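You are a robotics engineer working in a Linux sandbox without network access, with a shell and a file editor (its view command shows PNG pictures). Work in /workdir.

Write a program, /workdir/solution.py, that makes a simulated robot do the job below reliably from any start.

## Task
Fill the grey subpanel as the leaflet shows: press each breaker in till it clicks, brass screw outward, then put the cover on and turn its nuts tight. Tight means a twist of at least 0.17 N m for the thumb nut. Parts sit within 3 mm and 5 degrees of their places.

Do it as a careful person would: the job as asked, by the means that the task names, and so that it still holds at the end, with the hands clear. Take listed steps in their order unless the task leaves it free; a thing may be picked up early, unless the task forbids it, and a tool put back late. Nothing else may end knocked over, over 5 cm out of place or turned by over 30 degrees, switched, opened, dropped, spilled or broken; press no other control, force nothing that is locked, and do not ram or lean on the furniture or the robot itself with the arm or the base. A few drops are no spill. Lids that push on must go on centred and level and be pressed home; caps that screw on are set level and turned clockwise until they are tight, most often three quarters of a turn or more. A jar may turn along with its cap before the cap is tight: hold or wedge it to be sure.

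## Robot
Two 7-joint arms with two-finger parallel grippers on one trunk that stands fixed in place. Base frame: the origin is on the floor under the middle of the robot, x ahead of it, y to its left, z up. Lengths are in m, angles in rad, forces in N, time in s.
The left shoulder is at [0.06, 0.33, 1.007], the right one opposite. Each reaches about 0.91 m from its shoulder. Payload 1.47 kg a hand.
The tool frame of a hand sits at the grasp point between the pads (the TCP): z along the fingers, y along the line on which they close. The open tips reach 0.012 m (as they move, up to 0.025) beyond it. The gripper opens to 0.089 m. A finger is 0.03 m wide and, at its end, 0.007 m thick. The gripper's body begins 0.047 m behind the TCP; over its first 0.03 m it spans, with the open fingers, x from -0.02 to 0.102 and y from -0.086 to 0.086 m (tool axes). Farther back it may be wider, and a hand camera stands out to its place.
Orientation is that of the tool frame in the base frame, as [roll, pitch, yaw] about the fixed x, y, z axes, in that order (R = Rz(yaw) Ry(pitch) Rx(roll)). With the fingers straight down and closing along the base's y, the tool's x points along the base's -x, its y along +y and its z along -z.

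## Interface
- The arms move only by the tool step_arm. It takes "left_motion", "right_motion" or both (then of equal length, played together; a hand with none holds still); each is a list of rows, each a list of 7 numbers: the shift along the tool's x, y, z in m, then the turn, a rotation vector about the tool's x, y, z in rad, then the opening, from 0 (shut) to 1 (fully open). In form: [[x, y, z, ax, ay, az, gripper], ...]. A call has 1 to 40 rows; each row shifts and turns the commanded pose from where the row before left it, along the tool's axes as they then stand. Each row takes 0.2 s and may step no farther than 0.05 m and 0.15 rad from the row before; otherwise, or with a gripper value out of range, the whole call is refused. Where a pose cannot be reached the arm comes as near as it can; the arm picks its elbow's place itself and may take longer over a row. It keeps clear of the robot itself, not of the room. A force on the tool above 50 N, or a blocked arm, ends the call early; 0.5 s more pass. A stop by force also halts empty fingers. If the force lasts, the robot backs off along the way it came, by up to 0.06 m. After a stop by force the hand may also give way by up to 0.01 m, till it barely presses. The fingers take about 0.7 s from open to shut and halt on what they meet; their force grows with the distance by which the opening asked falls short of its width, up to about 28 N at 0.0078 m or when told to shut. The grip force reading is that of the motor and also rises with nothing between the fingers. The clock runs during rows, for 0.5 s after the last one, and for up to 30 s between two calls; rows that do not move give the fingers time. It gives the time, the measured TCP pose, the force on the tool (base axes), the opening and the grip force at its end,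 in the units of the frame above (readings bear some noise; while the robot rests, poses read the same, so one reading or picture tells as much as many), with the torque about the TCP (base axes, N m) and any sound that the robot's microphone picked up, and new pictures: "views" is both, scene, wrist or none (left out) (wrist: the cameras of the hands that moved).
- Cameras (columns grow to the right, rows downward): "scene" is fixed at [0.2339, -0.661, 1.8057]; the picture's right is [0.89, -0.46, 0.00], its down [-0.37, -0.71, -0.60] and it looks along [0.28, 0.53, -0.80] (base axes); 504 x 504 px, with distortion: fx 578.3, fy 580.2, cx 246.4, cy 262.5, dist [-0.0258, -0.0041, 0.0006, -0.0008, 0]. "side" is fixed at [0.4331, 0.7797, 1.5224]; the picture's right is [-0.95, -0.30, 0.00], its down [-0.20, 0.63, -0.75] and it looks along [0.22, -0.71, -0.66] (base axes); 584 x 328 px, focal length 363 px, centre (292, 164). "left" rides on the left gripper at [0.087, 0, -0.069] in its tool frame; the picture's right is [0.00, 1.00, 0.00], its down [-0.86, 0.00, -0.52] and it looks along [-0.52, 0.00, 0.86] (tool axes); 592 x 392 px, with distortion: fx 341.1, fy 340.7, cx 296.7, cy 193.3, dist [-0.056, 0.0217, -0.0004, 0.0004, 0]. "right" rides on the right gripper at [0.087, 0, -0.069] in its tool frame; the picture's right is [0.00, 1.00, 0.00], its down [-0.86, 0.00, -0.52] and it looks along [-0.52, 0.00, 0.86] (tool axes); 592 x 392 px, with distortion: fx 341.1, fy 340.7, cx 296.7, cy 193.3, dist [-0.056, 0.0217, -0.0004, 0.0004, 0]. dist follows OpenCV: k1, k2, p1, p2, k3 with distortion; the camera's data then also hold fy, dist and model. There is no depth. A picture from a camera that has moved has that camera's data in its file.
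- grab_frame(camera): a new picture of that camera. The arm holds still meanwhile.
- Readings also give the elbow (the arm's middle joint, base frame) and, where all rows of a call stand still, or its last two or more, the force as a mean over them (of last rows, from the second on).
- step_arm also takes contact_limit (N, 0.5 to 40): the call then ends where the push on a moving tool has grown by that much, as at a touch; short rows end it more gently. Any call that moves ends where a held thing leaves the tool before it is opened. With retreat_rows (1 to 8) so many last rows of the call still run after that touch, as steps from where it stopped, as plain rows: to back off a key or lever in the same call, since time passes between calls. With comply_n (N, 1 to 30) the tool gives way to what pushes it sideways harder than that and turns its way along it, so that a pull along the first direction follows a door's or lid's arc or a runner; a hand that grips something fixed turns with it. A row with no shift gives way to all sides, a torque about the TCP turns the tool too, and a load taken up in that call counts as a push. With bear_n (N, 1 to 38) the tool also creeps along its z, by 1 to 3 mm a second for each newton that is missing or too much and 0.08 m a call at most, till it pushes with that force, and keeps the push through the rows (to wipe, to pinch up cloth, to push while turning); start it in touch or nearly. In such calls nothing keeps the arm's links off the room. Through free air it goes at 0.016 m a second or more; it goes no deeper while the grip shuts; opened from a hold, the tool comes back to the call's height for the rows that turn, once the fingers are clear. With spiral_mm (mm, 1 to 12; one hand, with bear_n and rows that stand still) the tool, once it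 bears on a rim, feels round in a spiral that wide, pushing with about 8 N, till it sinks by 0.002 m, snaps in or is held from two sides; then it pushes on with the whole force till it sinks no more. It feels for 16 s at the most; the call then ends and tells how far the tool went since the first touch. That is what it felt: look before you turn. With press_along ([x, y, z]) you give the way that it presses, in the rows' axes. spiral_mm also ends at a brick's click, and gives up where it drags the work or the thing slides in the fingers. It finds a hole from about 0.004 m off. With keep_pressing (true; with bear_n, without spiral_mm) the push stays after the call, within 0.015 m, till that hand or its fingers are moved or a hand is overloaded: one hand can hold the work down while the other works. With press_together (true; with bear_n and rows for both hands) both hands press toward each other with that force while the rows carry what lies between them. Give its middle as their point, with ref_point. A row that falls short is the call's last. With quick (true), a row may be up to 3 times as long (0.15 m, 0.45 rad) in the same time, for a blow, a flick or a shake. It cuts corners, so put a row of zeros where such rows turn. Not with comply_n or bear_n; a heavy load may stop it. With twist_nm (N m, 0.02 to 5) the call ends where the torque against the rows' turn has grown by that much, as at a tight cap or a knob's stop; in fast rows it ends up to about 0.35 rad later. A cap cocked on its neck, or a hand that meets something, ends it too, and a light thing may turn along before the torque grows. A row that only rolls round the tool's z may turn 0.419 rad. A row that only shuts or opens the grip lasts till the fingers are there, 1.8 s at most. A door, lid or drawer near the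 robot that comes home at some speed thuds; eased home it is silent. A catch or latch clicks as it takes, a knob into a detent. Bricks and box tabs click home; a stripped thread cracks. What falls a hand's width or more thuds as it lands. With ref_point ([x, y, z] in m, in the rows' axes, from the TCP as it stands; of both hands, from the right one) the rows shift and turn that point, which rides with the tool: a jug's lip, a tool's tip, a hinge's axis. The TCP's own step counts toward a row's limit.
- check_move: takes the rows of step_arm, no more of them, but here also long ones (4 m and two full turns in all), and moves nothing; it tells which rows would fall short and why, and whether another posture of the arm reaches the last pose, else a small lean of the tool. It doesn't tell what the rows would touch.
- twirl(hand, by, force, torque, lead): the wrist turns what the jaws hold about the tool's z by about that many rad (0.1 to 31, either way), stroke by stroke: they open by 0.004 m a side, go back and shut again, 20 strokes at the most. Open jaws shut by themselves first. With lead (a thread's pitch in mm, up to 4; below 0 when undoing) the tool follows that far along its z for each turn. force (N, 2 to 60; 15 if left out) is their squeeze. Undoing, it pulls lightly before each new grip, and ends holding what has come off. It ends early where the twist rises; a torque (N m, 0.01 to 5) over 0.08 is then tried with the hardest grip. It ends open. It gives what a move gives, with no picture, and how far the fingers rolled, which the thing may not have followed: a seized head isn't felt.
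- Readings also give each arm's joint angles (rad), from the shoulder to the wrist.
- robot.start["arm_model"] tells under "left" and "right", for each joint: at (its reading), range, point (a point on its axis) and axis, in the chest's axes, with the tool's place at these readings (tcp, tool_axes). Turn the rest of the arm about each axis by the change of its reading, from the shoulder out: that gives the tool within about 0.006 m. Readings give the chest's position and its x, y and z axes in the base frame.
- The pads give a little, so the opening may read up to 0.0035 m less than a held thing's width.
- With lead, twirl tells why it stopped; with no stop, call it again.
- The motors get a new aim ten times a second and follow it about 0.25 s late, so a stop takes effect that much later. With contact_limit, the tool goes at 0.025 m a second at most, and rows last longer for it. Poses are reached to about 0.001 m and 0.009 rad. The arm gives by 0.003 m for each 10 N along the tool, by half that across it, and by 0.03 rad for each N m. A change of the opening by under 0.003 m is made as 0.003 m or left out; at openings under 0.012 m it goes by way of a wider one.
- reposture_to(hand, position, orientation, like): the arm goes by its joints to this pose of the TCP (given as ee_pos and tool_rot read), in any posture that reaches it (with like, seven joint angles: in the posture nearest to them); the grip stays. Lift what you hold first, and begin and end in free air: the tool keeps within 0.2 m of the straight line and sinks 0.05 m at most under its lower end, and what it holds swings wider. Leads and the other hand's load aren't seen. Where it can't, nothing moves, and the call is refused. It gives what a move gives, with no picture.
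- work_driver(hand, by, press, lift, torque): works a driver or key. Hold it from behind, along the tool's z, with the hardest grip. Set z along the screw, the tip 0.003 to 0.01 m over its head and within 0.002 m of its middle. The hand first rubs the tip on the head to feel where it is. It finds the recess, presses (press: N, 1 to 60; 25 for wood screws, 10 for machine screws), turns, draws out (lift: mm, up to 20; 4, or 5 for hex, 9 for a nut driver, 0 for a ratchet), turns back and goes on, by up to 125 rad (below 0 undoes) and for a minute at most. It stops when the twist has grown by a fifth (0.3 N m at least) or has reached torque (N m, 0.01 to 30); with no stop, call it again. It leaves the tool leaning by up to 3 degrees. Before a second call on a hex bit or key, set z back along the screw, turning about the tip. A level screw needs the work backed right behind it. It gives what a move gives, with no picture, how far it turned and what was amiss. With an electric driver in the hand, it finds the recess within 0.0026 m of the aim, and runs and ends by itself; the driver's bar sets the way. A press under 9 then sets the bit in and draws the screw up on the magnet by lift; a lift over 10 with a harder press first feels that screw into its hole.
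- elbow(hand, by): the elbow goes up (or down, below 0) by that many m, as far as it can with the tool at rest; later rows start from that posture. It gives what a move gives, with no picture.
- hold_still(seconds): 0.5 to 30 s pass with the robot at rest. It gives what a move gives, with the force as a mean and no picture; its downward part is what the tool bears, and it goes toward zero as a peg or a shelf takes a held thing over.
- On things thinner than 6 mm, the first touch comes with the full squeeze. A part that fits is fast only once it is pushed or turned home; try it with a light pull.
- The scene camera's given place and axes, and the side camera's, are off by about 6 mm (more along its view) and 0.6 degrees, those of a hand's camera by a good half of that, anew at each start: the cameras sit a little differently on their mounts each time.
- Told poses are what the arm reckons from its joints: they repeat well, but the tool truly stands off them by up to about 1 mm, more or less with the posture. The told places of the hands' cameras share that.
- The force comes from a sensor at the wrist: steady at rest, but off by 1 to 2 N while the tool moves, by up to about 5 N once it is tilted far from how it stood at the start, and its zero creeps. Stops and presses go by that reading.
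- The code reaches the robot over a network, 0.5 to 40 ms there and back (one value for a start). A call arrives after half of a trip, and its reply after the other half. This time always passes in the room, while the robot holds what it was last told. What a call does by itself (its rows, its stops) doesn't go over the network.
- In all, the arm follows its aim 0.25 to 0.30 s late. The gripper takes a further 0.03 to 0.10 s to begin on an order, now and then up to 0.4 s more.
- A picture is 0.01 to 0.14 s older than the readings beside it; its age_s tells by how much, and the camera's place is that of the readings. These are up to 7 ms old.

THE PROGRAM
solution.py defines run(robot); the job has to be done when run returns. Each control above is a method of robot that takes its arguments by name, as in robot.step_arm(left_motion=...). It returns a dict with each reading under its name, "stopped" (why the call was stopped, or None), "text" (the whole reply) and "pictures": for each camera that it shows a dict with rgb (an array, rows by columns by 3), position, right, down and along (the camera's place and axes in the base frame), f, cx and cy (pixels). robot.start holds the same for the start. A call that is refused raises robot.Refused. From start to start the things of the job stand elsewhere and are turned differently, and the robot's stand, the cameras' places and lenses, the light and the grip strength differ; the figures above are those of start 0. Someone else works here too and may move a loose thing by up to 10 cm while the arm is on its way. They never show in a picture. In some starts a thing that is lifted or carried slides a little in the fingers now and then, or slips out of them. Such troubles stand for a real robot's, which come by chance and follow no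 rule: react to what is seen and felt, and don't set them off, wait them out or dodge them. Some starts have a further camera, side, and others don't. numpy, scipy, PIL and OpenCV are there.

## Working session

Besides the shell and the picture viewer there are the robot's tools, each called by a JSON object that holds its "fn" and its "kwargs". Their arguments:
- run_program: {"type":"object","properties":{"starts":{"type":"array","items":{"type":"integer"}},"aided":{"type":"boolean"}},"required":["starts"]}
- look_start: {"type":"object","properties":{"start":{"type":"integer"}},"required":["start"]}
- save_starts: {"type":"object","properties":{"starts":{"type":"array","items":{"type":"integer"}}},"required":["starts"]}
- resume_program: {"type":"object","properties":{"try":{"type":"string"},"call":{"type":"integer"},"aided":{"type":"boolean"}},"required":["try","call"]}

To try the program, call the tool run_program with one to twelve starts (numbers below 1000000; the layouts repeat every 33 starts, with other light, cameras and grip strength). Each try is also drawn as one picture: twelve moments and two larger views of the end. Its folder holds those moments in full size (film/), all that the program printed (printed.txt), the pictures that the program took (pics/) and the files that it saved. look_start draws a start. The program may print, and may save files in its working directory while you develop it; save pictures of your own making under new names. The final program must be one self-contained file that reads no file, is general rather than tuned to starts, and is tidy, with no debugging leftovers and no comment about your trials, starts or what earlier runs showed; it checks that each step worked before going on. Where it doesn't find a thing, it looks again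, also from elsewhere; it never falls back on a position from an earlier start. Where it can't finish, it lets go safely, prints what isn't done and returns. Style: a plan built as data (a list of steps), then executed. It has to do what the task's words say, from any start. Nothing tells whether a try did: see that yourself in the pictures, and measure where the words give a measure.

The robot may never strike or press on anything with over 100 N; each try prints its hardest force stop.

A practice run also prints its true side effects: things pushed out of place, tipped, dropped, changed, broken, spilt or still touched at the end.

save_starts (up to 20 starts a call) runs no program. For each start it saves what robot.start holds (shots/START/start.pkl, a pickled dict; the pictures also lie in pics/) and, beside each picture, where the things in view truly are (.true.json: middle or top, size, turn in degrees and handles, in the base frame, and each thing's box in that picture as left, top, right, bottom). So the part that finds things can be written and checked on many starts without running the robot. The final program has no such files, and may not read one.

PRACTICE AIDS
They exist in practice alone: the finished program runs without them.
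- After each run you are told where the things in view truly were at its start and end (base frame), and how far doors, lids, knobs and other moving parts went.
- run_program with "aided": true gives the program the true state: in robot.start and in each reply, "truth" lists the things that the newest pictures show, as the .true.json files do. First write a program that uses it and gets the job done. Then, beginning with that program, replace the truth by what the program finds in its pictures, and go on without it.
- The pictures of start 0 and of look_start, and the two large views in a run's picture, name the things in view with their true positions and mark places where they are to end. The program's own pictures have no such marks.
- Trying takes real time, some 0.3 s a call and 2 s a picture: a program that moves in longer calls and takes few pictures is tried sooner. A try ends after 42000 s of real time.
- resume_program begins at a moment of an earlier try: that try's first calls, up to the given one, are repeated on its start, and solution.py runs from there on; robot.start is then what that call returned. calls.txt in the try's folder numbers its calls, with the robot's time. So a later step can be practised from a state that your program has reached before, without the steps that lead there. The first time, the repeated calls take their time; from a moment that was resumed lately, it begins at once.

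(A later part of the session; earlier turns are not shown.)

```bash
cd /workdir; cat src/c_scene.py; cat dev/log.py dev/inject.py dev/restore.py; cat tmp/lg.sh tmp/lh.sh tmp/ed.py
```

```text
# ---------------------------------------------------------------- what is where

BENCH_HEIGHT = 0.74
BENCH = grid(np.arange(0.48, 0.97, 0.006), np.arange(-0.53, 0.53, 0.006))

# The share of a thing's edges that the pictures must confirm.
SURE, FOUND, FOLLOWED = 0.7, 0.6, 0.5


class Setback(Exception):
    """Something went wrong in a way that a new look and a new attempt may put right."""


class Scene:
    """The panel and the parts, as far as the pictures have shown them."""

    def __init__(self, stock):
        self.stock, self.things, self.lost = stock, [], {}
        self.level = BENCH_HEIGHT
        self.panel, self.rest, self.datums = None, None, {}
        self.latched, self.last_pop = 0, np.zeros(3)
        self.chance = np.random.default_rng(0)

    def others(self, thing):
        return [other for other in self.things if other is not thing]

    def loose(self, kind=None):
        return [thing for thing in self.things if not (thing.fitted or thing.held) and kind in (None, thing.kind)]

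    def missing(self):
        return self.stock - Counter(thing.kind for thing in self.things)

    def forget(self, thing):
        if thing in self.things:
            self.things.remove(thing)
            self.lost[thing.kind] = thing

    def hear(self, sound, hand):
        """A breaker snaps as its catch takes, and pops if it is pulled off again."""
        self.latched += sound.count("snap") - sound.count("pop")
        if "pop" in sound:
            self.last_pop = hand

    def over_panel(self, points):
        return (np.abs(place(inv(self.panel.pose), points)[..., :2]) < PANEL_HALF).all(-1)

    def furnish(self):
        """Add what only stands in the way."""
        self.rest = Thing("rest", self.loose("cover")[0].pose, fitted=True)
        self.things += [self.rest, Thing("stand", shift(self.panel.pose[:3, 3]), fitted=True)]

    def terrain(self, without=None, tipping=UPRIGHT):
        return Terrain(self.level, self.others(without), tipping)

    # The panel

    def find_panel(self, views):
        """Search the bench for the panel, then make sure that it is not whole slots off."""
        spots = np.c_[BENCH, np.full(len(BENCH), self.level)][::5]
        rough = search("panel", *lying("panel", [UPRIGHT], spots, views), views, LEVEL, keep=15)
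        if not rough:
            raise Setback("the panel is not to be seen")
        poses = np.array([rough[0].pose @ shift(0, slots * PITCH * MM, 0) @ spin(Z, turn)
                          for slots, turn in grid(np.arange(-5, 6), (0, 180))])
        found = search("panel", poses[:, :3, :3], place(poses, SHAPES["panel"].centre[None])[:, 0], views, LEVEL)
        self.panel = best_of(found[:4] + rough[:1], views, (), LEVEL)
        self.panel.fitted = True
        self.things, self.datums = [self.panel], {}

    def calibrate(self, views):
        """Fit one camera's mount and the panel together. The panel then gives the bench's height."""
        refine(self.panel, views, give=LEVEL, reaches=(14, 12, 10, 8, 7, 6, 5, 4, 3, 2, 1.5), mounts=[views[0].mount])
        if not self.datums:
            twin = Thing("panel", self.panel.pose @ spin(Z, 180))
            self.panel.pose = best_of([self.panel, twin], views, (), LEVEL).pose
        if evidence(self.panel, views)[0] < 0.74:
            raise Setback("the pictures of the panel do not agree")
        self.datums[views[0].camera] = self.panel.pose
        self.level = np.mean([datum[2, 3] for datum in self.datums.values()])

    def sight_panel(self, view):
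        """Take the panel and what is fitted to it as this view shows them, which cancels the arm's own error."""
        back = self.datums[view.camera] @ inv(self.panel.pose)
        riders = [thing for thing in self.things if thing.fitted and thing.kind in self.stock]
        for thing in (self.panel, *riders):
            thing.pose = back @ thing.pose
        refine(self.panel, [view], self.things, FIXED, reaches=(5, 3.5, 2.5, 1.5), riders=riders)

    def sight_cover(self, view):
        """See where the cover lies within its play on the studs."""
        cover = next(thing for thing in self.things if thing.kind == "cover")
        seat, cover.fitted = inv(self.panel.pose) @ cover.pose, False
        self.sight_panel(view)
        cover.pose, cover.fitted = self.panel.pose @ seat, True
        refine(cover, [view], self.things, FLAT * [1, 1, 0.1, 0.1, 0.1, 1], reaches=(3, 2, 1.5))

    # Known things

    def follow(self, thing, views, give=FLAT):
        """Fit a thing anew near where it was. Tells whether it is still there."""
        others = self.others(thing)
        best = fit_near(thing, views, others, give)
        there = trust(best, views, others) > FOLLOWED and not crowded(best, others)
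        if there:
            thing.pose = best.pose
        return there

    def follow_held(self, thing, view):
        """A held thing sits as it did, give or take a little, unless the picture clearly says that it slid."""
        others, axes = self.others(thing), (view.tool @ spin(Y, -GAZE_LEAN))[:3, :3]
        refine(thing, [view], others, HELD, axes)
        if thing.shape.round:
            return
        slid = fit_near(thing, [view], others, SLIDING, axes)
        gain = fit_score(slid, [view], others) - fit_score(thing, [view], others)
        sharper = evidence(slid, [view], others)[0] > evidence(thing, [view], others)[0] + 0.1
        if gain > 8 and sharper and trust(slid, [view], others) > FOLLOWED and not crowded(slid, others):
            thing.pose = slid.pose

    def review(self, views):
        """Bring the loose things in view up to date, and forget those that are gone."""
        for thing in self.loose():
            edges, _, seen = evidence(thing, views, self.others(thing))
            if seen > 0.2 and edges < SURE and not self.follow(thing, views) and edges < FOLLOWED:
                self.forget(thing)

    # Missing things

    def discover(self, views, spots, thorough):
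        """Look for the missing things over these spots: upright, and if thorough then in any pose."""
        ways = [self.standing, self.toppled, self.where_lost, self.tumbled] if thorough else [self.standing]
        for kind in self.missing():
            wanted = 0
            while self.missing()[kind] not in (0, wanted):
                wanted = self.missing()[kind]
                guesses = [guess for way in ways for guess in self.guesses(kind, views, *way(kind, spots, views))]
                for _, guess, least in sorted(guesses, key=lambda guess: -guess[0]):
                    if self.missing()[kind] and self.credible(guess, views, least):
                        self.things.append(guess)

    def guesses(self, kind, views, turns, centres, give):
        """The best poses near these, either way round, each with its score and the trust that it needs.

        One that lies flat is likelier than one that leans. The panel's ribs and the label's lettering mimic
        the edges of parts, so those places are searched apart.
        """
        free = ~inside(centres, [thing for thing in self.things if thing.shape.radius < 0.1], 3 * MM)
        zones = np.select([self.over_label(centres), self.over_panel(centres)], [1, 2])
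        for zone in (free & (zones == k) for k in range(3)):
            for guess in search(kind, turns[zone], centres[zone], views, give)[:4 * self.missing()[kind] + 2]:
                if crowded(guess, self.things):
                    continue
                turn = spin(X, 180) if guess.shape.round else spin(Z, 180)
                twin = Thing(kind, guess.pose @ shift(guess.shape.centre) @ turn @ shift(-guess.shape.centre))
                best = best_of([guess, twin], views, self.things, give)
                least = SURE if give is FREE or self.over_label(best.centre[None])[0] else FOUND
                yield fit_score(best, views, self.things) * (0.85 if give is FREE else 1), best, least

    def over_label(self, points):
        within = np.zeros(len(points), bool)
        for cover in (thing for thing in self.things if thing.kind == "cover"):
            local = place(inv(cover.pose), points)[:, :2] / MM
            within |= ((local > LABEL.min(0)[:2] - 14) & (local < LABEL.max(0)[:2] + 14)).all(1)
        return within

    def credible(self, thing, views, least):
        """Whether more pictures than one bear a thing out, and it neither floats nor lies within another."""
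        if crowded(thing, self.things) or trust(thing, views, self.things) < least:
            return False
        trusts = [trust(thing, [view], self.things) for view in views]
        points = thing.points
        gap = (points[:, 2] - self.terrain().height(points, 4)).min() - (BATTENS + 0.006) * (thing.kind == "cover")
        sunk = inside(points, self.things, -3 * MM) | (points[:, 2] < self.level - 3 * MM)
        return np.sort(trusts)[-min(2, np.count_nonzero(trusts))] > FOLLOWED and gap < 0.004 and sunk.mean() < 0.03

    def ground(self, spots):
        """The spots, each at the height of the bench or of the big thing there."""
        return np.c_[spots, Terrain(self.level, [t for t in self.things if t.shape.radius > 0.1]).height(spots, 2)]

    def standing(self, kind, spots, views):
        spots = self.ground(spots)
        if kind == "cover":
            return *lying(kind, [UPRIGHT], spots[::5] + BATTENS * Z, views), LEVEL
        if kind == "nut":
            studs = [place(self.panel.pose, (STUDS + (RIM + COVER_THICK + z) * Z) * MM) for z in (0, 3, 6)]
            spots = np.vstack([spots, *studs])
        return *lying(kind, [UPRIGHT], spots, views), FLAT

    def toppled(self, kind, spots, views):
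        return *lying(kind, TOPPLED[kind], self.ground(spots), views), FLAT

    def where_lost(self, kind, spots, views):
        if kind not in self.lost:
            return *NOWHERE, FREE
        spread = np.repeat([0.01 + 0.25 * SHAPES[kind].radius, 0.35], 3)
        return *around(self.lost[kind], spread, count=30000), FREE

    def tumbled(self, kind, spots, views):
        if kind == "cover":
            return *NOWHERE, FREE
        shape = SHAPES[kind]
        heights = np.arange(0.008, 0.14, 0.006)
        centres = np.c_[np.repeat(spots, len(heights), 0), np.tile(heights + self.level, len(spots))]
        centres = centres[centres[:, 2] < self.terrain().height(centres, int(shape.radius / MM)) + shape.radius]
        centres = centres[colour_votes(kind, centres, views) > 0]
        centres = centres[~inside(centres, self.things, 0.2 * shape.radius)]
        centres = centres[np.argsort(-colour_votes(kind, centres, views))[:1500]]
        if not len(centres):
            return *NOWHERE, FREE
        count = 20000 if shape.round else 250000
        turns = Rotation.random(count, random_state=self.chance).as_matrix()
        return turns, centres[(len(centres) * self.chance.random(count) ** 2).astype(int)], FREE


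def trust(thing, views, others):
    edges, colours, seen = evidence(thing, views, others)
    return min(edges, colours + 0.25) if seen > 0.1 else 0


def inside(points, things, margin=2 * MM):
    within = np.zeros(len(points), bool)
    for thing in things:
        near = norm(points - thing.centre, axis=1) < thing.shape.radius
        within[near] |= thing.depth(points[near]) > -margin
    return within


def crowded(thing, others):
    return inside(thing.centre[None], [other for other in others if other.kind != "panel"])[0]




# ======== development logging (not part of the program)
import pickle, sys, os, time, traceback
np.set_printoptions(precision=1, suppress=True, linewidth=200)
U = np.array([1000, 1000, 1000, 57.3, 57.3, 57.3])
D = dict(clock=0, n=0, truth=None, t0=time.time(), calls=0, job=None)
def L(*a): print('%5.0f c%d' % (D['clock'], D['calls']), *a)
def wrap(cls, name):
    def deco(f):
        old = getattr(cls, name); setattr(cls, name, lambda self, *a, **k: f(old, self, *a, **k))
    return deco
class Spy:
    def __init__(s, r): s.r = r; s.start = r.start; s.Refused = r.Refused
    def __getattr__(s, n):
        def call(**k):
            D['calls'] += 1; prev = D.get('prev', s.start)
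            try: o = getattr(s.r, n)(**k)
            except s.r.Refused as e: L('   REFUSED', n, str(e)[:200]); raise
            D['clock'] = o.get('clock', D['clock']); D['truth'] = o.get('truth', D['truth']); D['last'] = o
            if n == 'check_move' and 'short' in o['text'] and any('short' in q for q in o): L('   check', o['text'][:170])
            if n == 'reposture_to': L('   REPOSTURE', o.get('stopped'), k['hand'], np.degrees(prev[k['hand'] + '_joint angles']).round(), '>', np.degrees(o[k['hand'] + '_joint angles']).round())
            if 'clock' in o and n != 'check_move': D['prev'] = o
            if o.get('heard') or (o.get('stopped') and not k.get('contact_limit') and not k.get('twist_nm')) or 'left the' in str(o.get('stopped')): L('   !', o.get('heard') or '', str(o.get('stopped') or '')[:110])
            return o
        return call
def vs_truth(t):
    c = [u for u in D['truth'] or [] if t.kind in u['name']]
    if not c: return ''
    u = min(c, key=lambda u: norm(u['centre'] - t.centre)); return 'truth%s tilt %s' % ((u['centre'] - t.centre) * 1000, u['tilt'])
@wrap(Arm, 'look')
def _(old, a):
    before = a.pose; v = old(a); D['n'] += 1; D.setdefault('drift', []).append(norm((a.pose - before)[:3, 3]) * 1000); p = dict(D['last']['pictures'][a.name]); cv2.imwrite('v%03d.png' % D['n'], np.asarray(p.pop('rgb'))[..., ::-1])
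    p.update(tool=a.pose, width=a.width, truth=D['last'].get('truth'), mount=a.mount.copy(), camera=a.name, datums=a.scene.datums, level=a.scene.level, hold=a.hold, calls=D['calls'], things=[(t.kind, t.pose, t.fitted, t.held) for t in a.scene.things])
    pickle.dump(p, open('v%03d.pkl' % D['n'], 'wb')); return v
@wrap(Job, 'carry_out')
def _(old, j, step):
    L('STEP', step.words, 'real %.0f' % (time.time() - D['t0'])); D['step'] = step
    pickle.dump(dict(index=PLAN.index(step), things=[(t.kind, t.pose, t.fitted) for t in j.scene.things], datums=j.scene.datums, level=j.scene.level, mounts=[a.mount for a in j.arms], worktop=j.planner.worktop, middles=[a.middle for a in j.arms]), open('state%d.pkl' % D['calls'], 'wb'))
    return old(j, step)
@wrap(Job, 'recover')
def _(old, j):
    L(' RECOVER', j.attempt, 'v%d' % D['n']); old(j); L(' recovered; missing', dict(j.scene.missing()))
@wrap(Scene, 'calibrate')
def _(old, s, views):
    try: old(s, views)
    finally: L(' calib', offset(np.eye(4), s.panel.pose) * U, offset(np.eye(4), views[0].mount) * U, '%.2f' % evidence(s.panel, views)[0])
@wrap(Scene, 'credible')
def _(old, s, t, views, least):
    r = old(s, t, views, least)
    if r and D['step'].kind: L('  v%d found' % D['n'], t.kind, t.centre * 1000, 'tilt %.0f trust %.2f/%.1f' % (tilt(t.pose), trust(t, views, s.things), least), vs_truth(t), 'real %.0f' % (time.time() - D['t0']))
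    return r
@wrap(Arm, 'centre_on_pads')
def _(old, a, v): old(a, v); L(' middle %.2f' % (a.middle[1, 3] * 1000))
@wrap(Scene, 'sight_cover')
def _(old, s, v):
    old(s, v); c = [t for t in s.things if t.kind == 'cover'][0]; L('  cover at', offset(np.eye(4), inv(s.panel.pose) @ c.pose) * U, 'e%.2f' % evidence(c, [v], s.others(c))[0])
@wrap(Scene, 'follow_held')
def _(old, s, t, v):
    p = t.pose; old(s, t, v); d = offset(p, t.pose, t.shape.centre) * U
    L('  v%d' % D['n'], 'SLID' if norm(d) > 2.5 else 'held', t.kind, d, 'e%.2f c%.2f s%.2f' % evidence(t, [v], s.others(t)), 'tilt %.1f' % tilt(t.pose), vs_truth(t))
@wrap(Job, 'caught')
def _(old, j, a):
    D['F'] = []; r = old(j, a); L('  caught', r, D.pop('F')); return r
@wrap(Job, 'feel_for')
def _(old, j, *a): r = old(j, *a); L('  felt', r[0].name, '%.1f' % (r[1] * 1000)); return r
@wrap(Arm, 'twist')
def _(old, a, p): r = old(a, p); L('   twist %.3f' % r, 'F', a.force, 'g', D['last'][a.name + '_grasp_force'], 'turn %.0f' % a.winding(a.pose)[1]); return r
_w = Job.wrench
def _ww(*a): r = _w(*a); L('  wrench %.2f' % r); return r
Job.wrench = staticmethod(_ww)
@wrap(Scene, 'forget')
def _(old, s, t): L('  forget', t.kind, t.centre * 1000, vs_truth(t)); old(s, t)
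@wrap(Scene, 'follow')
def _(old, s, t, views, give=FLAT):
    p = t.pose; r = old(s, t, views, give); name = {id(FLAT): 'flat', id(FREE): 'free', id(LEVEL): 'level'}.get(id(give), 'other')
    x = ''
    if D['step'].kind and norm(t.pose[:3, 3] - (s.panel.pose @ D['step'].seat)[:3, 3]) < .015: x = 'seat%s' % (offset(np.eye(4), inv(s.panel.pose @ D['step'].seat) @ t.pose) * U)
    L('  v%d follow' % D['n'], name, t.kind, 'ok' if r else 'FAILED', offset(p, t.pose, t.shape.centre) * U, 'e%.2f c%.2f s%.2f' % evidence(t, views, s.others(t)), x, vs_truth(t)); return r
@wrap(Scene, 'sight_panel')
def _(old, s, v):
    old(s, v); L('  v%d panel' % D['n'], offset(s.datums[v.camera], s.panel.pose) * U, 'e%.2f' % evidence(s.panel, [v], s.things)[0])
@wrap(Job, 'pick')
def _(old, j, h):
    T = h.thing.pose @ h.grasp['hold']; G = h.goal @ h.grasp['hold']
    L(' HOP', h.thing.kind, h.thing.centre * 1000, 'tilt %.0f' % tilt(h.thing.pose), h.arm.name, 'final' if h.final else 'stage %s tilt %.0f' % (h.goal[:2, 3] * 1000, tilt(h.goal)), 'c%.1f w%.0f/%.0f lean %.0f>%.0f wind %.0f>%.0f slack %.0f>%.0f' % (h.cost, h.grasp['width'] * 1e3, h.grasp['opening'] * 1e3, 180 - tilt(T), 180 - tilt(G), h.arm.winding(T)[1], h.arm.winding(G)[1], h.arm.slack(T) * 1e3, h.arm.slack(G) * 1e3))
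    old(j, h)
@wrap(Arm, 'touch')
def _(old, a, goal, *k):
    r = old(a, goal, *k); x = ''
    if a.load and D['step'].kind: x = 'seat%s' % (offset(np.eye(4), inv(a.scene.panel.pose @ D['step'].seat) @ a.load.pose) * U)
    L('  touch', 'HIT' if r else 'free', (a.pose - goal)[:3, 3] * 1000, 'F', a.force, x, 'q', a.joints.round().astype(int)); return r
@wrap(Job, 'let_go')
def _(old, j, a):
    L('  let go seat', offset(np.eye(4), inv(a.scene.panel.pose @ D['step'].seat) @ a.load.pose) * U, 'F', a.force); return old(j, a)
@wrap(Arm, 'read')
def _(old, a, o):
    if 'snap' in str(o.get('heard')): L('  snap after F', a.force, 'now', np.array(o[a.name + '_wrist_force']))
    if 'torque grew' in str(o.get('stopped')): L('   twist stop', o['stopped'][:20])
    old(a, o)
    if 'F' in D: D['F'].append(round(float(a.force @ a.pose[:3, 1]), 1))
def run(robot):
    sys.stdout = open('log.txt', 'w', buffering=1)
    try:
        job = Job(Spy(robot)); D['job'] = job; plan = globals().get('prepare', lambda j: PLAN)(job)
        undone = list(itertools.dropwhile(job.carry_out, plan)); job.finish()
        L('END', [s.words for s in undone][:1], len(undone), 'drift', np.percentile(D['drift'], [50, 90, 100]), 'real %.0f' % (time.time() - D['t0']), 'cpu %.0f' % time.process_time(), 'rss', __import__('resource').getrusage(0).ru_maxrss // 1024)
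    except Exception:
        traceback.print_exc(file=sys.stdout); undone = ['crash']
    sys.stdout = sys.__stdout__; print('undone', len(undone))
@wrap(Planner, 'drag')
def _(old, p, t):
    a, tool, way = old(p, t); L(' DRAG', t.kind, t.centre * 1000, 'tilt %.0f' % tilt(t.pose), a.name, 'by', way * 1000, 'lean %.0f wind %.0f slack %.0f' % (180 - tilt(tool), a.winding(tool)[1], a.slack(tool) * 1e3), vs_truth(t)); return a, tool, way
@wrap(Job, 'find_parts')
def _(old, j, step):
    try: old(j, step)
    finally: L(' parts', dict(j.scene.missing()), [(t.kind, vs_truth(t)) for t in j.scene.loose()][:0], 'level %.1f' % (j.scene.level * 1000))
# ======== development only: let go of loads on purpose, to exercise the recoveries
INJ = dict(rng=None, done=Counter())
WANT = dict(cover=2, nut=1)
@wrap(Arm, 'fly')
def _(old, a, goal):
    if INJ['rng'] is None: INJ['rng'] = np.random.default_rng(int(a.robot.start['left_ee_pos'][0] * 1e5 + abs(a.robot.start['right_ee_pos'][1]) * 1e4))
    step = D['step']
    if a.load and a.load_width and a.load.kind == step.kind and INJ['done'][step] < WANT.get(step.kind, 0) and a.scene.over_panel(place(goal @ inv(a.hold), a.load.shape.centre)):
        INJ['done'][step] += 1
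        route = a.route(a.aim, goal); k = int(INJ['rng'].integers(min(len(route) - 1, 3), len(route)))
        poses = (route + [route[-1]] * 2)[:k + 2]
        rows = a.rows(poses)
        for r in rows[k:]: r[6] = min(1, (a.width + 0.012) / FULLY_OPEN)
        L(' INJECT', a.load.kind, 'row %d of %d' % (k, len(route)), place(route[k] @ inv(a.hold), a.load.shape.centre) * 1000)
        reply = a.robot.step_arm(**{a.name + '_motion': rows[:40]}); a.aim = poses[:40][-1]; a.parked = False
        a.read(reply)
    return old(a, goal)
def restore(j, run, state, view=None):
    d = '/workdir/runs/%s/' % run; p = pickle.load(open(d + 'state%d.pkl' % state, 'rb')); s = j.scene
    things = p['things'] if view is None else pickle.load(open(d + 'v%03d.pkl' % view, 'rb'))['things']
    s.things = [Thing(*t[:3]) for t in things]; s.panel = s.things[0]; s.datums = p['datums']; s.level = p['level']
    for a, m in zip(j.arms, p['mounts']): a.mount[:] = m
    for a, m in zip(j.arms, p.get('middles', [np.eye(4)] * 2)): a.middle = m; a.pose = a.aim = a.pose @ m
    j.planner.worktop = p['worktop']
    if 'battens' in p:
        j.planner.worktop = ConvexHull(p['worktop'].points).equations
        s.things += [Thing('rest', p['battens'], True), Thing('stand', shift(s.panel.pose[:3, 3]), True)]
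    s.rest = [t for t in s.things if t.kind == 'rest'][0]
    D['calls'] = state; D['n'] = 500
    s.latched = sum(t.fitted and t.kind in POLES for t in s.things); j.breakers = {st: min(s.things, key=lambda t: norm(t.pose[:3, 3] - j.seat(st)[:3, 3])) for st in PLAN[2:2 + s.latched]}
    return p['index']
#!/bin/bash
# brief log
grep -vE "follow (flat|free|level) [a-z]+ ok|  v[0-9]+ (panel|held)|touch free|touch HIT|let go|   twist|  felt|snap|cover at" "$1" | cut -c1-${2:-190}
#!/bin/bash
tmp/lg.sh $1 ${2:-150} | grep -vE "REPOSTURE|calib|middle|caught True|wrench" | awk '/STEP|HOP/{a[n++%3]=$0; next} {for(i=(n>1?n-1:0);i<n;i++) print a[i%3]; n=0; print}' | sed 's/press the //; s/; the commanded pose is now the measured one//'
def sub(f, a, b, n=1):
    s=open('/workdir/src/'+f).read(); assert s.count(a)==n, (f,a,s.count(a)); open('/workdir/src/'+f,'w').write(s.replace(a,b))
```

```bash
cd /workdir; ls -d runs/028*; grep -n -A7 "DRAG" runs/028_start305/log.txt | cut -c1-210 | head -90
```

```text
runs/028_start21
runs/028_start301
runs/028_start302
runs/028_start303
runs/028_start304
runs/028_start305
628: 2335 c1257  DRAG nut [729.3 142.9 750.9] tilt 90 left by [-43.3  25.    0. ] lean 15 wind 95 slack 27 truth[0.7 0.1 0.1] tilt 90
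629- 2356 c1258   forget nut [729.3 142.9 750.9] truth[0.7 0.1 0.1] tilt 90
630- 2360 c1259   touch HIT [1.  0.1 7.3] F [0.1 0.9 0. ]  q [ 31  62 -23  56   5  65  92]
631- 2363 c1261   touch free [-0.2 -1.2  1.4] F [-0.6  0.4 -0.6]  q [ 35  50 -24  79   4  55  92]
632-turn nut 4 tight: the nut had to be drawn clear
633- 2363 c1261  RECOVER 2 v191
634- 2379 c1268   v194 found nut [729.9 142.5 751. ] tilt 90 trust 0.84/0.6 truth[ 0.1  0.5 -0. ] tilt 90 real 3492
635- 2379 c1268   forget nut [729.9 142.5 751. ] truth[ 0.1  0.5 -0. ] tilt 90
--
641: 2430 c1279  DRAG nut [729.7 142.3 750.6] tilt 90 left by [-43.3  25.    0. ] lean 15 wind 65 slack 55 truth[0.3 0.7 0.4] tilt 90
642- 2450 c1280   forget nut [729.7 142.3 750.6] truth[0.3 0.7 0.4] tilt 90
643- 2453 c1281   touch HIT [-0.6  0.3  7.6] F [0.1 0.6 0.6]  q [ 31  54 -19  71   2  50  64]
644- 2457 c1283   touch free [-0.7 -1.2 -1.2] F [-0.3  0.3 -0.2]  q [ 33  44 -20  89   1  41  64]
645-turn nut 4 tight: the nut had to be drawn clear
646- 2457 c1283  RECOVER 3 v198
647- 2474 c1290   v201 found nut [729.7 142.5 750.7] tilt 90 trust 0.86/0.6 truth[0.3 0.5 0.3] tilt 90 real 3611
648- 2498 c1294    REPOSTURE None left [  98.   32. -124.  123.   27.   78.  -37.] > [ 15. -17. -25. 123.  -7.  72.  -7.]
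--
656: 2586 c1335  DRAG nut [730.1 142.5 750.8] tilt 90 left by [-43.3  25.    0. ] lean 15 wind 95 slack 26 truth[-0.1  0.5  0.2] tilt 90
657- 2605 c1336   forget nut [730.1 142.5 750.8] truth[-0.1  0.5  0.2] tilt 90
658- 2609 c1337   touch HIT [1.3 0.2 7.1] F [-0.4  0.5  0.3]  q [ 46  77 -65  52  49  76  77]
659- 2612 c1339   touch free [ 0.1 -0.3  0.3] F [-0.4 -0.1 -0.4]  q [ 58  71 -66  76  50  68  70]
660-turn nut 4 tight: the nut had to be drawn clear
661- 2612 c1339  RECOVER 4 v219
662- 2630 c1346    REPOSTURE None left [ 110.   24. -132.  123.   19.   74.  -30.] > [ 15. -16. -25. 123.  -7.  72.  -7.]
663- 2635 c1348   v222 found nut [730.4 142.6 750.7] tilt 90 trust 0.84/0.6 truth[0.6 0.4 0.3] tilt 90 real 3797
--
670: 2684 c1359  DRAG nut [730.1 142.2 751.2] tilt 90 left by [43.3 25.   0. ] lean 15 wind 17 slack 81 truth[ 0.9  0.8 -0.2] tilt 90
671- 2701 c1360   forget nut [730.1 142.2 751.2] truth[ 0.9  0.8 -0.2] tilt 90
672- 2705 c1361   touch HIT [0.1 0.6 7.1] F [-0.3  0.5  0.4]  q [21 48 -6 81  0 36 17]
673- 2708 c1363   touch free [-0.4  0.   0.4] F [ 0.   0.1 -0.2]  q [16 56 -5 67  1 42 14]
674-turn nut 4 tight: the nut had to be drawn clear
675- 2708 c1363  RECOVER 5 v226
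676- 2723 c1370   v229 found nut [736.1 145.8 751. ] tilt 90 trust 0.87/0.6 truth[ 0.9  0.2 -0. ] tilt 90 real 3905
677- 2723 c1370   forget nut [736.1 145.8 751. ] truth[ 0.9  0.2 -0. ] tilt 90
--
683: 2770 c1381  DRAG nut [736.1 145.7 751. ] tilt 90 left by [43.3 25.   0. ] lean 15 wind 17 slack 76 truth[ 0.9  0.3 -0. ] tilt 90
684- 2788 c1382   forget nut [736.1 145.7 751. ] truth[ 0.9  0.3 -0. ] tilt 90
685- 2792 c1383   touch HIT [-1.1 -0.5  7.1] F [-0.2  0.3 -0.1]  q [22 49 -8 79  3 37 15]
686- 2795 c1385   touch free [0.4 0.1 0.2] F [-0.4  0.3 -0.3]  q [17 58 -7 64  4 44 12]
687-turn nut 4 tight: the nut had to be drawn clear
688- 2795 c1385  RECOVER 6 v233
689- 2809 c1392    REPOSTURE None left [-14. -15.   1. 124.   0.  72. -12.] > [ 15. -17. -25. 124.  -7.  72.  -7.]
690- 2814 c1394   v236 found nut [743.4 150.8 751.4] tilt 90 trust 0.82/0.6 truth[ 0.6  0.2 -0.4] tilt 90 real 4009
--
699: 2924 c1439  DRAG nut [743.2 150.4 751.1] tilt 90 left by [ 0. 20.  0.] lean 25 wind -35 slack 99 truth[ 0.8  0.6 -0.1] tilt 90
700- 2942 c1440   forget nut [743.2 150.4 751.1] truth[ 0.8  0.6 -0.1] tilt 90
701- 2946 c1441   touch HIT [-0.3  1.4  7.1] F [-0.6  1.   0.9]  q [  1  47  15  87   8  26 -43]
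702- 2948 c1443   touch free [-0.8 -0.3 -0.1] F [0.  0.7 0.6]  q [ -2  47  16  89   8  26 -45]
703-turn nut 4 tight: the nut had to be drawn clear
704- 2948 c1443  RECOVER 7 v254
705- 2962 c1450   v257 found nut [743.2 161.1 750.8] tilt 55 trust 0.87/0.6 truth[ 0.8 -0.1 -0.8] tilt 45 real 4173
706- 2962 c1450   forget nut [743.2 161.1 750.8] truth[ 0.8 -0.1 -0.8] tilt 45
```

```bash
cd /workdir; cat src/b_vision.py
```

```text
# ---------------------------------------------------------------- vision

BINS = 8
NOWHERE = np.zeros((0, 3, 3)), np.zeros((0, 3))

# How far a pose may be expected to shift (m) and turn (rad) in a fit, axis by axis.
FLAT = np.array([0.01, 0.01, 0.0006, 0.002, 0.002, 0.2])
LEVEL = np.array([0.01, 0.01, 0.01, 0.002, 0.002, 0.2])
FREE = np.array([0.01, 0.01, 0.01, 0.2, 0.2, 0.2])
FIXED = np.array([0.001, 0.001, 0.0005, 0.002, 0.002, 0.004])
HELD = np.array([0.002, 0.0005, 0.0003, 0.006, 0.008, 0.004])
SLIDING = np.array([0.01, 0.0006, 0.01, 0.008, 0.2, 0.004])
SIDEWAYS = np.array([0.002, 0.005, 0.002, 0.0001, 0.0001, 0.0001])


class View:
    """An undistorted picture of a hand camera. The mount, shared by its pictures, corrects the told pose."""

    def __init__(self, picture, mount, tool, width, camera=None):
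        self.mount, self.tool, self.width, self.camera = mount, tool, width, camera
        self.told = shift(picture["position"])
        axes = np.array([picture[name] for name in ("right", "down", "along")]).T
        self.told[:3, :3] = Rotation.from_matrix(axes).as_matrix()
        self.focal = np.array([picture["f"], picture.get("fy", picture["f"])])
        self.middle = np.array([picture["cx"], picture["cy"]])
        lens = np.array([[self.focal[0], 0, self.middle[0]], [0, self.focal[1], self.middle[1]], [0, 0, 1]])
        rgb = np.asarray(picture["rgb"], np.float32)
        self.size = np.array(rgb.shape[1::-1])
        maps = cv2.initUndistortRectifyMap(lens, np.array(picture.get("dist", np.zeros(5)), float), None, lens,
                                           tuple(self.size), cv2.CV_32FC1)
        rgb = cv2.remap(rgb, *maps, cv2.INTER_CUBIC, borderMode=cv2.BORDER_REPLICATE)
        self.rgb = cv2.GaussianBlur(rgb.clip(0, 255), (0, 0), 0.6)

    @property
    def pose(self):
        return self.told @ self.mount

    @property
    def eye(self):
        return self.pose[:3, 3]

    def project(self, points):
        local = place(inv(self.pose), points)
        return local[..., :2] / local[..., 2:].clip(min=0.01) * self.focal + self.middle

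    def pixels(self, uv):
        u, v = np.moveaxis((uv + 0.5).clip(0, self.size - 1).astype(int), -1, 0)
        return v, u

    @cached_property
    def fingers(self):
        mask = np.zeros(self.rgb.shape[:2], np.uint8)
        for ranges in finger_boxes(self.width):
            cv2.fillConvexPoly(mask, cv2.convexHull(self.project(place(self.tool, grid(*ranges))).astype(np.int32)), 1)
        return mask

    @cached_property
    def clear(self):
        """The pixels that show neither the fingers nor the picture's border."""
        return cv2.dilate(np.pad(self.fingers[1:-1, 1:-1], 1, constant_values=1), np.ones((7, 7))) == 0

    @cached_property
    def colours(self):
        """Each pixel's colour as in TINTS. The black fingers show the camera's colour cast, which is taken out."""
        red, green, blue = np.moveaxis(np.log(self.rgb + 8), -1, 0)
        hue = np.dstack([red - green, blue - green])
        cast = np.median(hue[cv2.erode(self.fingers, np.ones((15, 15))) > 0], axis=0)
        return np.dstack([hue - cast, np.log(self.rgb.mean(-1) + 8)])

    @cached_property
    def tints(self):
        """For each tint, how well each pixel agrees with it (0 to 1); polished brass may also glare."""
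        colour = self.colours
        agree = {name: np.exp(-(((colour - np.float32(mean)) / np.float32(spread)) ** 2).sum(-1) ** 2 / 8)
                 for name, (mean, spread) in TINTS.items()}
        agree["brass"] = np.maximum(agree["brass"], 0.8 * (self.rgb[..., :2].min(-1) > 235))
        return np.array(list(agree.values()), np.float16)

    @cached_property
    def gaps(self):
        """For each direction, how many pixels away the nearest edge of that direction is."""
        level = cv2.GaussianBlur(100 * np.log(self.rgb + 30), (0, 0), 0.8)
        dx, dy = (cv2.Sobel(level, cv2.CV_32F, *order) for order in ((1, 0), (0, 1)))
        edges = cv2.Canny(dx.astype(np.int16), dy.astype(np.int16), 12, 24, L2gradient=True) > 0
        along = np.arctan2(2 * (dx * dy).sum(-1), (dx ** 2 - dy ** 2).sum(-1)) / 2 + np.pi / 2
        apart = (along * BINS / np.pi - np.arange(BINS)[:, None, None] + BINS / 2) % BINS - BINS / 2
        return np.array([cv2.distanceTransform(np.uint8(~edges | (np.abs(a) > 0.8)), cv2.DIST_L2, 3).clip(max=99)
                         for a in apart], np.float16)

    def sees(self, points, others=()):
        seen = self.clear[self.pixels(self.project(points))]
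        rays = points - self.eye
        for other in others:
            middle = other.centre - self.eye
            along = (rays @ middle / (rays ** 2).sum(1)).clip(0, 1)
            near = seen & (norm(rays * along[:, None] - middle, axis=1) < other.shape.radius)
            if near.any():
                back = inv(other.pose)
                seen[near] = ~other.shape.hides(place(back, points[near]), place(back, self.eye))
        return seen

    def match(self, thing, others, reach):
        """Look across each visible edge sample of a thing for the picture's edge.

        Gives the samples (in the thing's frame), their normals in the picture, the found edges' places
        along those normals, and a weight that is zero where nothing was found.
        """
        shape = thing.shape
        which = np.flatnonzero(shape.shows(place(inv(thing.pose), self.eye)))
        which = which[self.sees(place(thing.pose, shape.points[which]), [o for o in others if o is not thing])]
        points = shape.points[which]
        if not len(which):
            return points, np.zeros((0, 2)), np.zeros(0), np.zeros(0)
        uv = self.project(place(thing.pose, points))
        along = self.project(place(thing.pose, points + 1e-4 * shape.tangents[which])) - uv
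        along /= norm(along, axis=1, keepdims=True) + 1e-12
        normal = along[:, ::-1] * [1, -1]
        steps = np.arange(-reach - 1, reach + 1.01, 0.5)
        profile = 0
        for aside in (-1.5, 0, 1.5):
            at = np.float32((uv + aside * along)[:, None] + normal[:, None] * steps[:, None])
            profile += cv2.remap(self.rgb, at[..., 0], at[..., 1], cv2.INTER_CUBIC, borderMode=cv2.BORDER_REPLICATE)
        slope = norm(profile[:, 2:] - profile[:, :-2], axis=2) / 3
        before, here, after, steps = slope[:, :-2], slope[:, 1:-1], slope[:, 2:], steps[2:-2]
        contrast = here / (profile[:, 2:-2].mean(2) / 3 + 60) * ((here >= after) & (here > before))
        best = np.arange(len(uv)), (np.sqrt(contrast) * np.exp(-(steps / reach) ** 2)).argmax(1)
        bend = np.minimum(before[best] - 2 * here[best] + after[best], -1e-6)
        found = steps[best[1]] + (0.25 * (before[best] - after[best]) / bend).clip(-0.25, 0.25)
        weight = np.where(contrast[best] > 0.025, (contrast[best] / 0.12).clip(max=1), 0)
        return points, normal, (normal * uv).sum(1) + found, weight

    def misfit(self, pose, match):
        """The matched points, their misses in pixels, and how those grow as the points shift."""
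        points, normal, found, _ = match
        points = place(pose, points)
        local = place(inv(self.pose), points)
        across = normal * self.focal / local[:, 2:]
        slope = np.c_[across, -(across * local[:, :2]).sum(1) / local[:, 2]] @ self.pose[:3, :3].T
        return points, (self.project(points) * normal).sum(1) - found, slope


def refine(thing, views, others=(), give=FLAT, axes=np.eye(3), reaches=(5, 3, 2, 1.5), riders=(), mounts=()):
    """Fit a thing's pose to the pictures' edges, along with what rides on it and the given camera mounts."""
    stiffness = np.diag(np.r_[give, np.tile([0.005] * 3 + [0.006] * 3, len(mounts))] ** -2.0)
    frame = np.kron(np.eye(2), axes)
    stiffness[:6, :6] = frame @ stiffness[:6, :6] @ frame.T
    first, group = thing.pose, [thing, *riders]
    for reach in reaches:
        matches = [(part, view, view.match(part, others, reach)) for part in group for view in views]
        for _ in range(3):
            moved = [offset(first, thing.pose, thing.shape.centre)] + [offset(np.eye(4), m) for m in mounts]
            normal, pull, pivot = stiffness.copy(), stiffness @ np.concatenate(moved), thing.centre
            for part, view, match in matches:
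                points, miss, slope = view.misfit(part.pose, match)
                rows = np.c_[slope, np.cross(points - pivot, slope)]
                for mount in mounts:
                    own = np.c_[slope @ view.pose[:3, :3], np.cross(points - view.eye, slope) @ view.pose[:3, :3]]
                    rows = np.c_[rows, -own * (mount is view.mount)]
                weight = match[3] / (1 + (miss / max(0.4, reach / 3)) ** 2)
                normal += rows.T @ (weight[:, None] * rows)
                pull += rows.T @ (weight * miss)
            steps = -np.linalg.solve(normal, pull).reshape(-1, 6)
            for part in group:
                part.pose = nudge(part.pose, steps[0], pivot)
            for mount, step in zip(mounts, steps[1:]):
                mount[:] = mount @ nudge(np.eye(4), step, np.zeros(3))
    return thing


def off_centre(view):
    """How far to the side of the told TCP a picture shows the middle between the open pads."""
    whole = copy.copy(view)
    whole.clear = np.ones_like(view.clear)
    pads = refine(Thing("pads", view.tool), [whole], (), SIDEWAYS, view.tool[:3, :3], (8, 6, 4, 3, 2))
    return (inv(view.tool) @ pads.pose)[1, 3]


def evidence(thing, views, others=()):
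    """The shares of a thing's visible edges and colours that the pictures confirm, and the share in view."""
    edges, colours = [], []
    probes = place(thing.pose, thing.shape.probes)
    for view in views:
        match = view.match(thing, others, 2.5)
        edges.append((match[3] > 0) & (np.abs(view.misfit(thing.pose, match)[1]) < 1.2))
        seen = view.sees(probes, [thing, *others])
        colours.append(view.tints[(thing.shape.tints[seen], *view.pixels(view.project(probes[seen])))])
    edges, colours = np.concatenate(edges), np.concatenate(colours).astype(float)
    return edges.sum() / max(len(edges), 1), colours.sum() / max(len(colours), 1), len(edges) / len(thing.shape.points)


def fit_score(thing, views, others):
    """How much of the pictures a thing's pose explains; for choosing among poses of one thing."""
    total = 0
    probes = place(thing.pose, thing.shape.probes)
    for view in views:
        match = view.match(thing, others, 2.5)
        total += ((match[3] > 0) / (1 + view.misfit(thing.pose, match)[1] ** 2) - 0.45).sum()
        seen = view.sees(probes, [thing, *others])
        total += 4 * (view.tints[(thing.shape.tints[seen], *view.pixels(view.project(probes[seen])))] - 0.5).sum()
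    return total


def rate(shape, turns, centres, views, slack):
    """Score many poses of a shape at once by the edges and colours that they would explain."""
    if len(turns) > 2000:
        parts = np.array_split(np.arange(len(turns)), len(turns) // 2000 + 1)
        return np.concatenate([rate(shape, turns[k], centres[k], views, slack) for k in parts])
    points, tangents, shown = shape.sketch
    count = len(tangents)
    total = np.zeros(len(turns))
    for view in views:
        near = np.flatnonzero((np.abs(view.project(centres) - view.middle) < 0.6 * view.size).all(1))
        axes = np.float32(turns[near].transpose(0, 2, 1) @ view.pose[:3, :3])
        origin = np.float32(place(inv(view.pose), centres[near]))
        local = points @ axes + origin[:, None]
        depth = local[..., 2:].clip(min=0.02)
        ray = local[..., :2] / depth
        v, u = view.pixels(ray * np.float32(view.focal) + np.float32(view.middle))
        seen = shown[(np.einsum("hij,hj->hi", axes, -origin) @ GAZES.T).argmax(1)] & view.clear[v, u]
        along = tangents @ axes
        along = along[..., :2] - ray[:, :count] * along[..., 2:]
        bins = np.rint(np.arctan2(along[..., 1], along[..., 0]) * (BINS / np.pi)).astype(int) % BINS
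        gap = view.gaps[bins, v[:, :count], u[:, :count]] * depth[:, :count, 0] / np.float32(view.focal[0] * slack)
        total[near] += (seen[:, :count] * (1 / (1 + gap ** 2) - 0.45)).sum(1)
        total[near] += 2 * (seen[:, count:] * (view.tints[shape.tints, v[:, count:], u[:, count:]] - 0.5)).sum(1)
    return total


def search(kind, turns, centres, views, give=FLAT, axes=np.eye(3), keep=30):
    """The most promising poses of a kind near the given ones, best first."""
    shape, chance = SHAPES[kind], np.random.default_rng(0)
    scale = max(1, shape.radius / 0.1)
    order = np.argsort(-rate(shape, turns, centres, views, 4 * MM * scale))[:3000]
    chosen = []
    while len(order) and len(chosen) < keep:
        chosen.append(order[0])
        alike = np.einsum("hij,ij,j->h", turns[order], turns[order[0]], 3 * Z if shape.round else np.ones(3)) > 2.8
        order = order[~alike | (norm(centres[order] - centres[order[0]], axis=1) > 0.012 * scale)]
    if not chosen:
        return []
    turns, centres = turns[chosen], centres[chosen]
    for size in np.geomspace(4 * MM * scale, 0.7 * MM, 9):
        spread = np.repeat([size, size / shape.radius], 3) * (give >= 0.01)
        steps = chance.normal(size=(len(turns), 50, 6)) * spread * (np.arange(50) > 0)[:, None]
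        steps = steps @ np.kron(np.eye(2), axes.T)
        turned = Rotation.from_rotvec(steps[..., 3:].reshape(-1, 3)).as_matrix() @ turns.repeat(50, 0)
        shifted = (centres[:, None] + steps[..., :3]).reshape(-1, 3)
        scores = rate(shape, turned, shifted, views, size + 0.7 * MM).reshape(-1, 50)
        best = scores.argmax(1) + 50 * np.arange(len(turns))
        turns, centres, scores = turned[best], shifted[best], scores.max(1)
    found = []
    for k in np.argsort(-scores)[:(scores > 0).sum()]:
        pose = shift(centres[k])
        pose[:3, :3] = turns[k]
        found.append(Thing(kind, pose @ shift(-shape.centre)))
    return found


def best_of(guesses, views, others, give, axes=np.eye(3)):
    """Refine the guesses and give the best. Edges leave its tilt in doubt, so nearby tilts are tried too."""
    def choose(things):
        return max((refine(Thing(t.kind, t.pose), views, others, give, axes) for t in things),
                   key=lambda thing: fit_score(thing, views, others))

    best = choose(guesses)
    top = best.points[best.points[:, 2] > best.centre[2]].mean(0)
    steps = [np.r_[0, 0, 0, axes[:, k] * angle] for k in range(2) if give[3 + k] >= 0.01 for angle in both(0.055)]
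    return choose([best, *(Thing(best.kind, nudge(best.pose, step, top)) for step in steps)]) if steps else best


def fit_near(thing, views, others, give, axes=np.eye(3)):
    found = search(thing.kind, *around(thing, give, axes), views, give, axes, keep=6)
    return best_of([thing, *(guess for guess in found if not crowded(guess, others))], views, others, give, axes)


def colour_votes(kind, centres, views):
    """For each centre, by how much the pictures show the kind's main colour all round it."""
    shape, votes = SHAPES[kind], np.zeros(len(centres))
    tint = np.bincount(shape.tints).argmax()
    for view in views if len(centres) else ():
        at = view.pixels(view.project(centres))
        size = 1 + int(0.3 * shape.radius * view.focal[0] / np.median(norm(centres - view.eye, axis=1)))
        near = cv2.dilate(cv2.blur(np.float32(view.tints[tint]), (size, size)), np.ones((7, 7)))
        votes += view.clear[at] * (near[at] - 0.3)
    return votes


def lying(kind, attitudes, spots, views):
    """Turns and centres of a kind that rests on these points, in these attitudes and any heading."""
    shape, turns, centres = SHAPES[kind], [NOWHERE[0]], [NOWHERE[1]]
    for attitude in attitudes:
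        there = spots - Z * place(attitude, shape.corners - shape.centre)[:, 2].min()
        there = there[colour_votes(kind, there, views) > 0] if shape.radius < 0.1 else there
        step = 360 if shape.round and abs(attitude[2, 2]) > 0.9 else 15 if shape.radius < 0.1 else 10
        for angle in range(0, 360, step):
            turns.append(np.broadcast_to((spin(Z, angle) @ attitude)[:3, :3], (len(there), 3, 3)))
            centres.append(there)
    return np.concatenate(turns), np.concatenate(centres)


def around(thing, give, axes=np.eye(3), count=1500):
    """Turns and centres scattered about a thing's pose, beginning with that pose."""
    spread = give * (give >= 0.01) * np.linspace(0, 1, count)[:, None]
    steps = np.random.default_rng(0).normal(size=(count, 6)) * spread
    steps = steps @ np.kron(np.eye(2), axes.T)
    return Rotation.from_rotvec(steps[:, 3:]).as_matrix() @ thing.pose[:3, :3], thing.centre + steps[:, :3]
```

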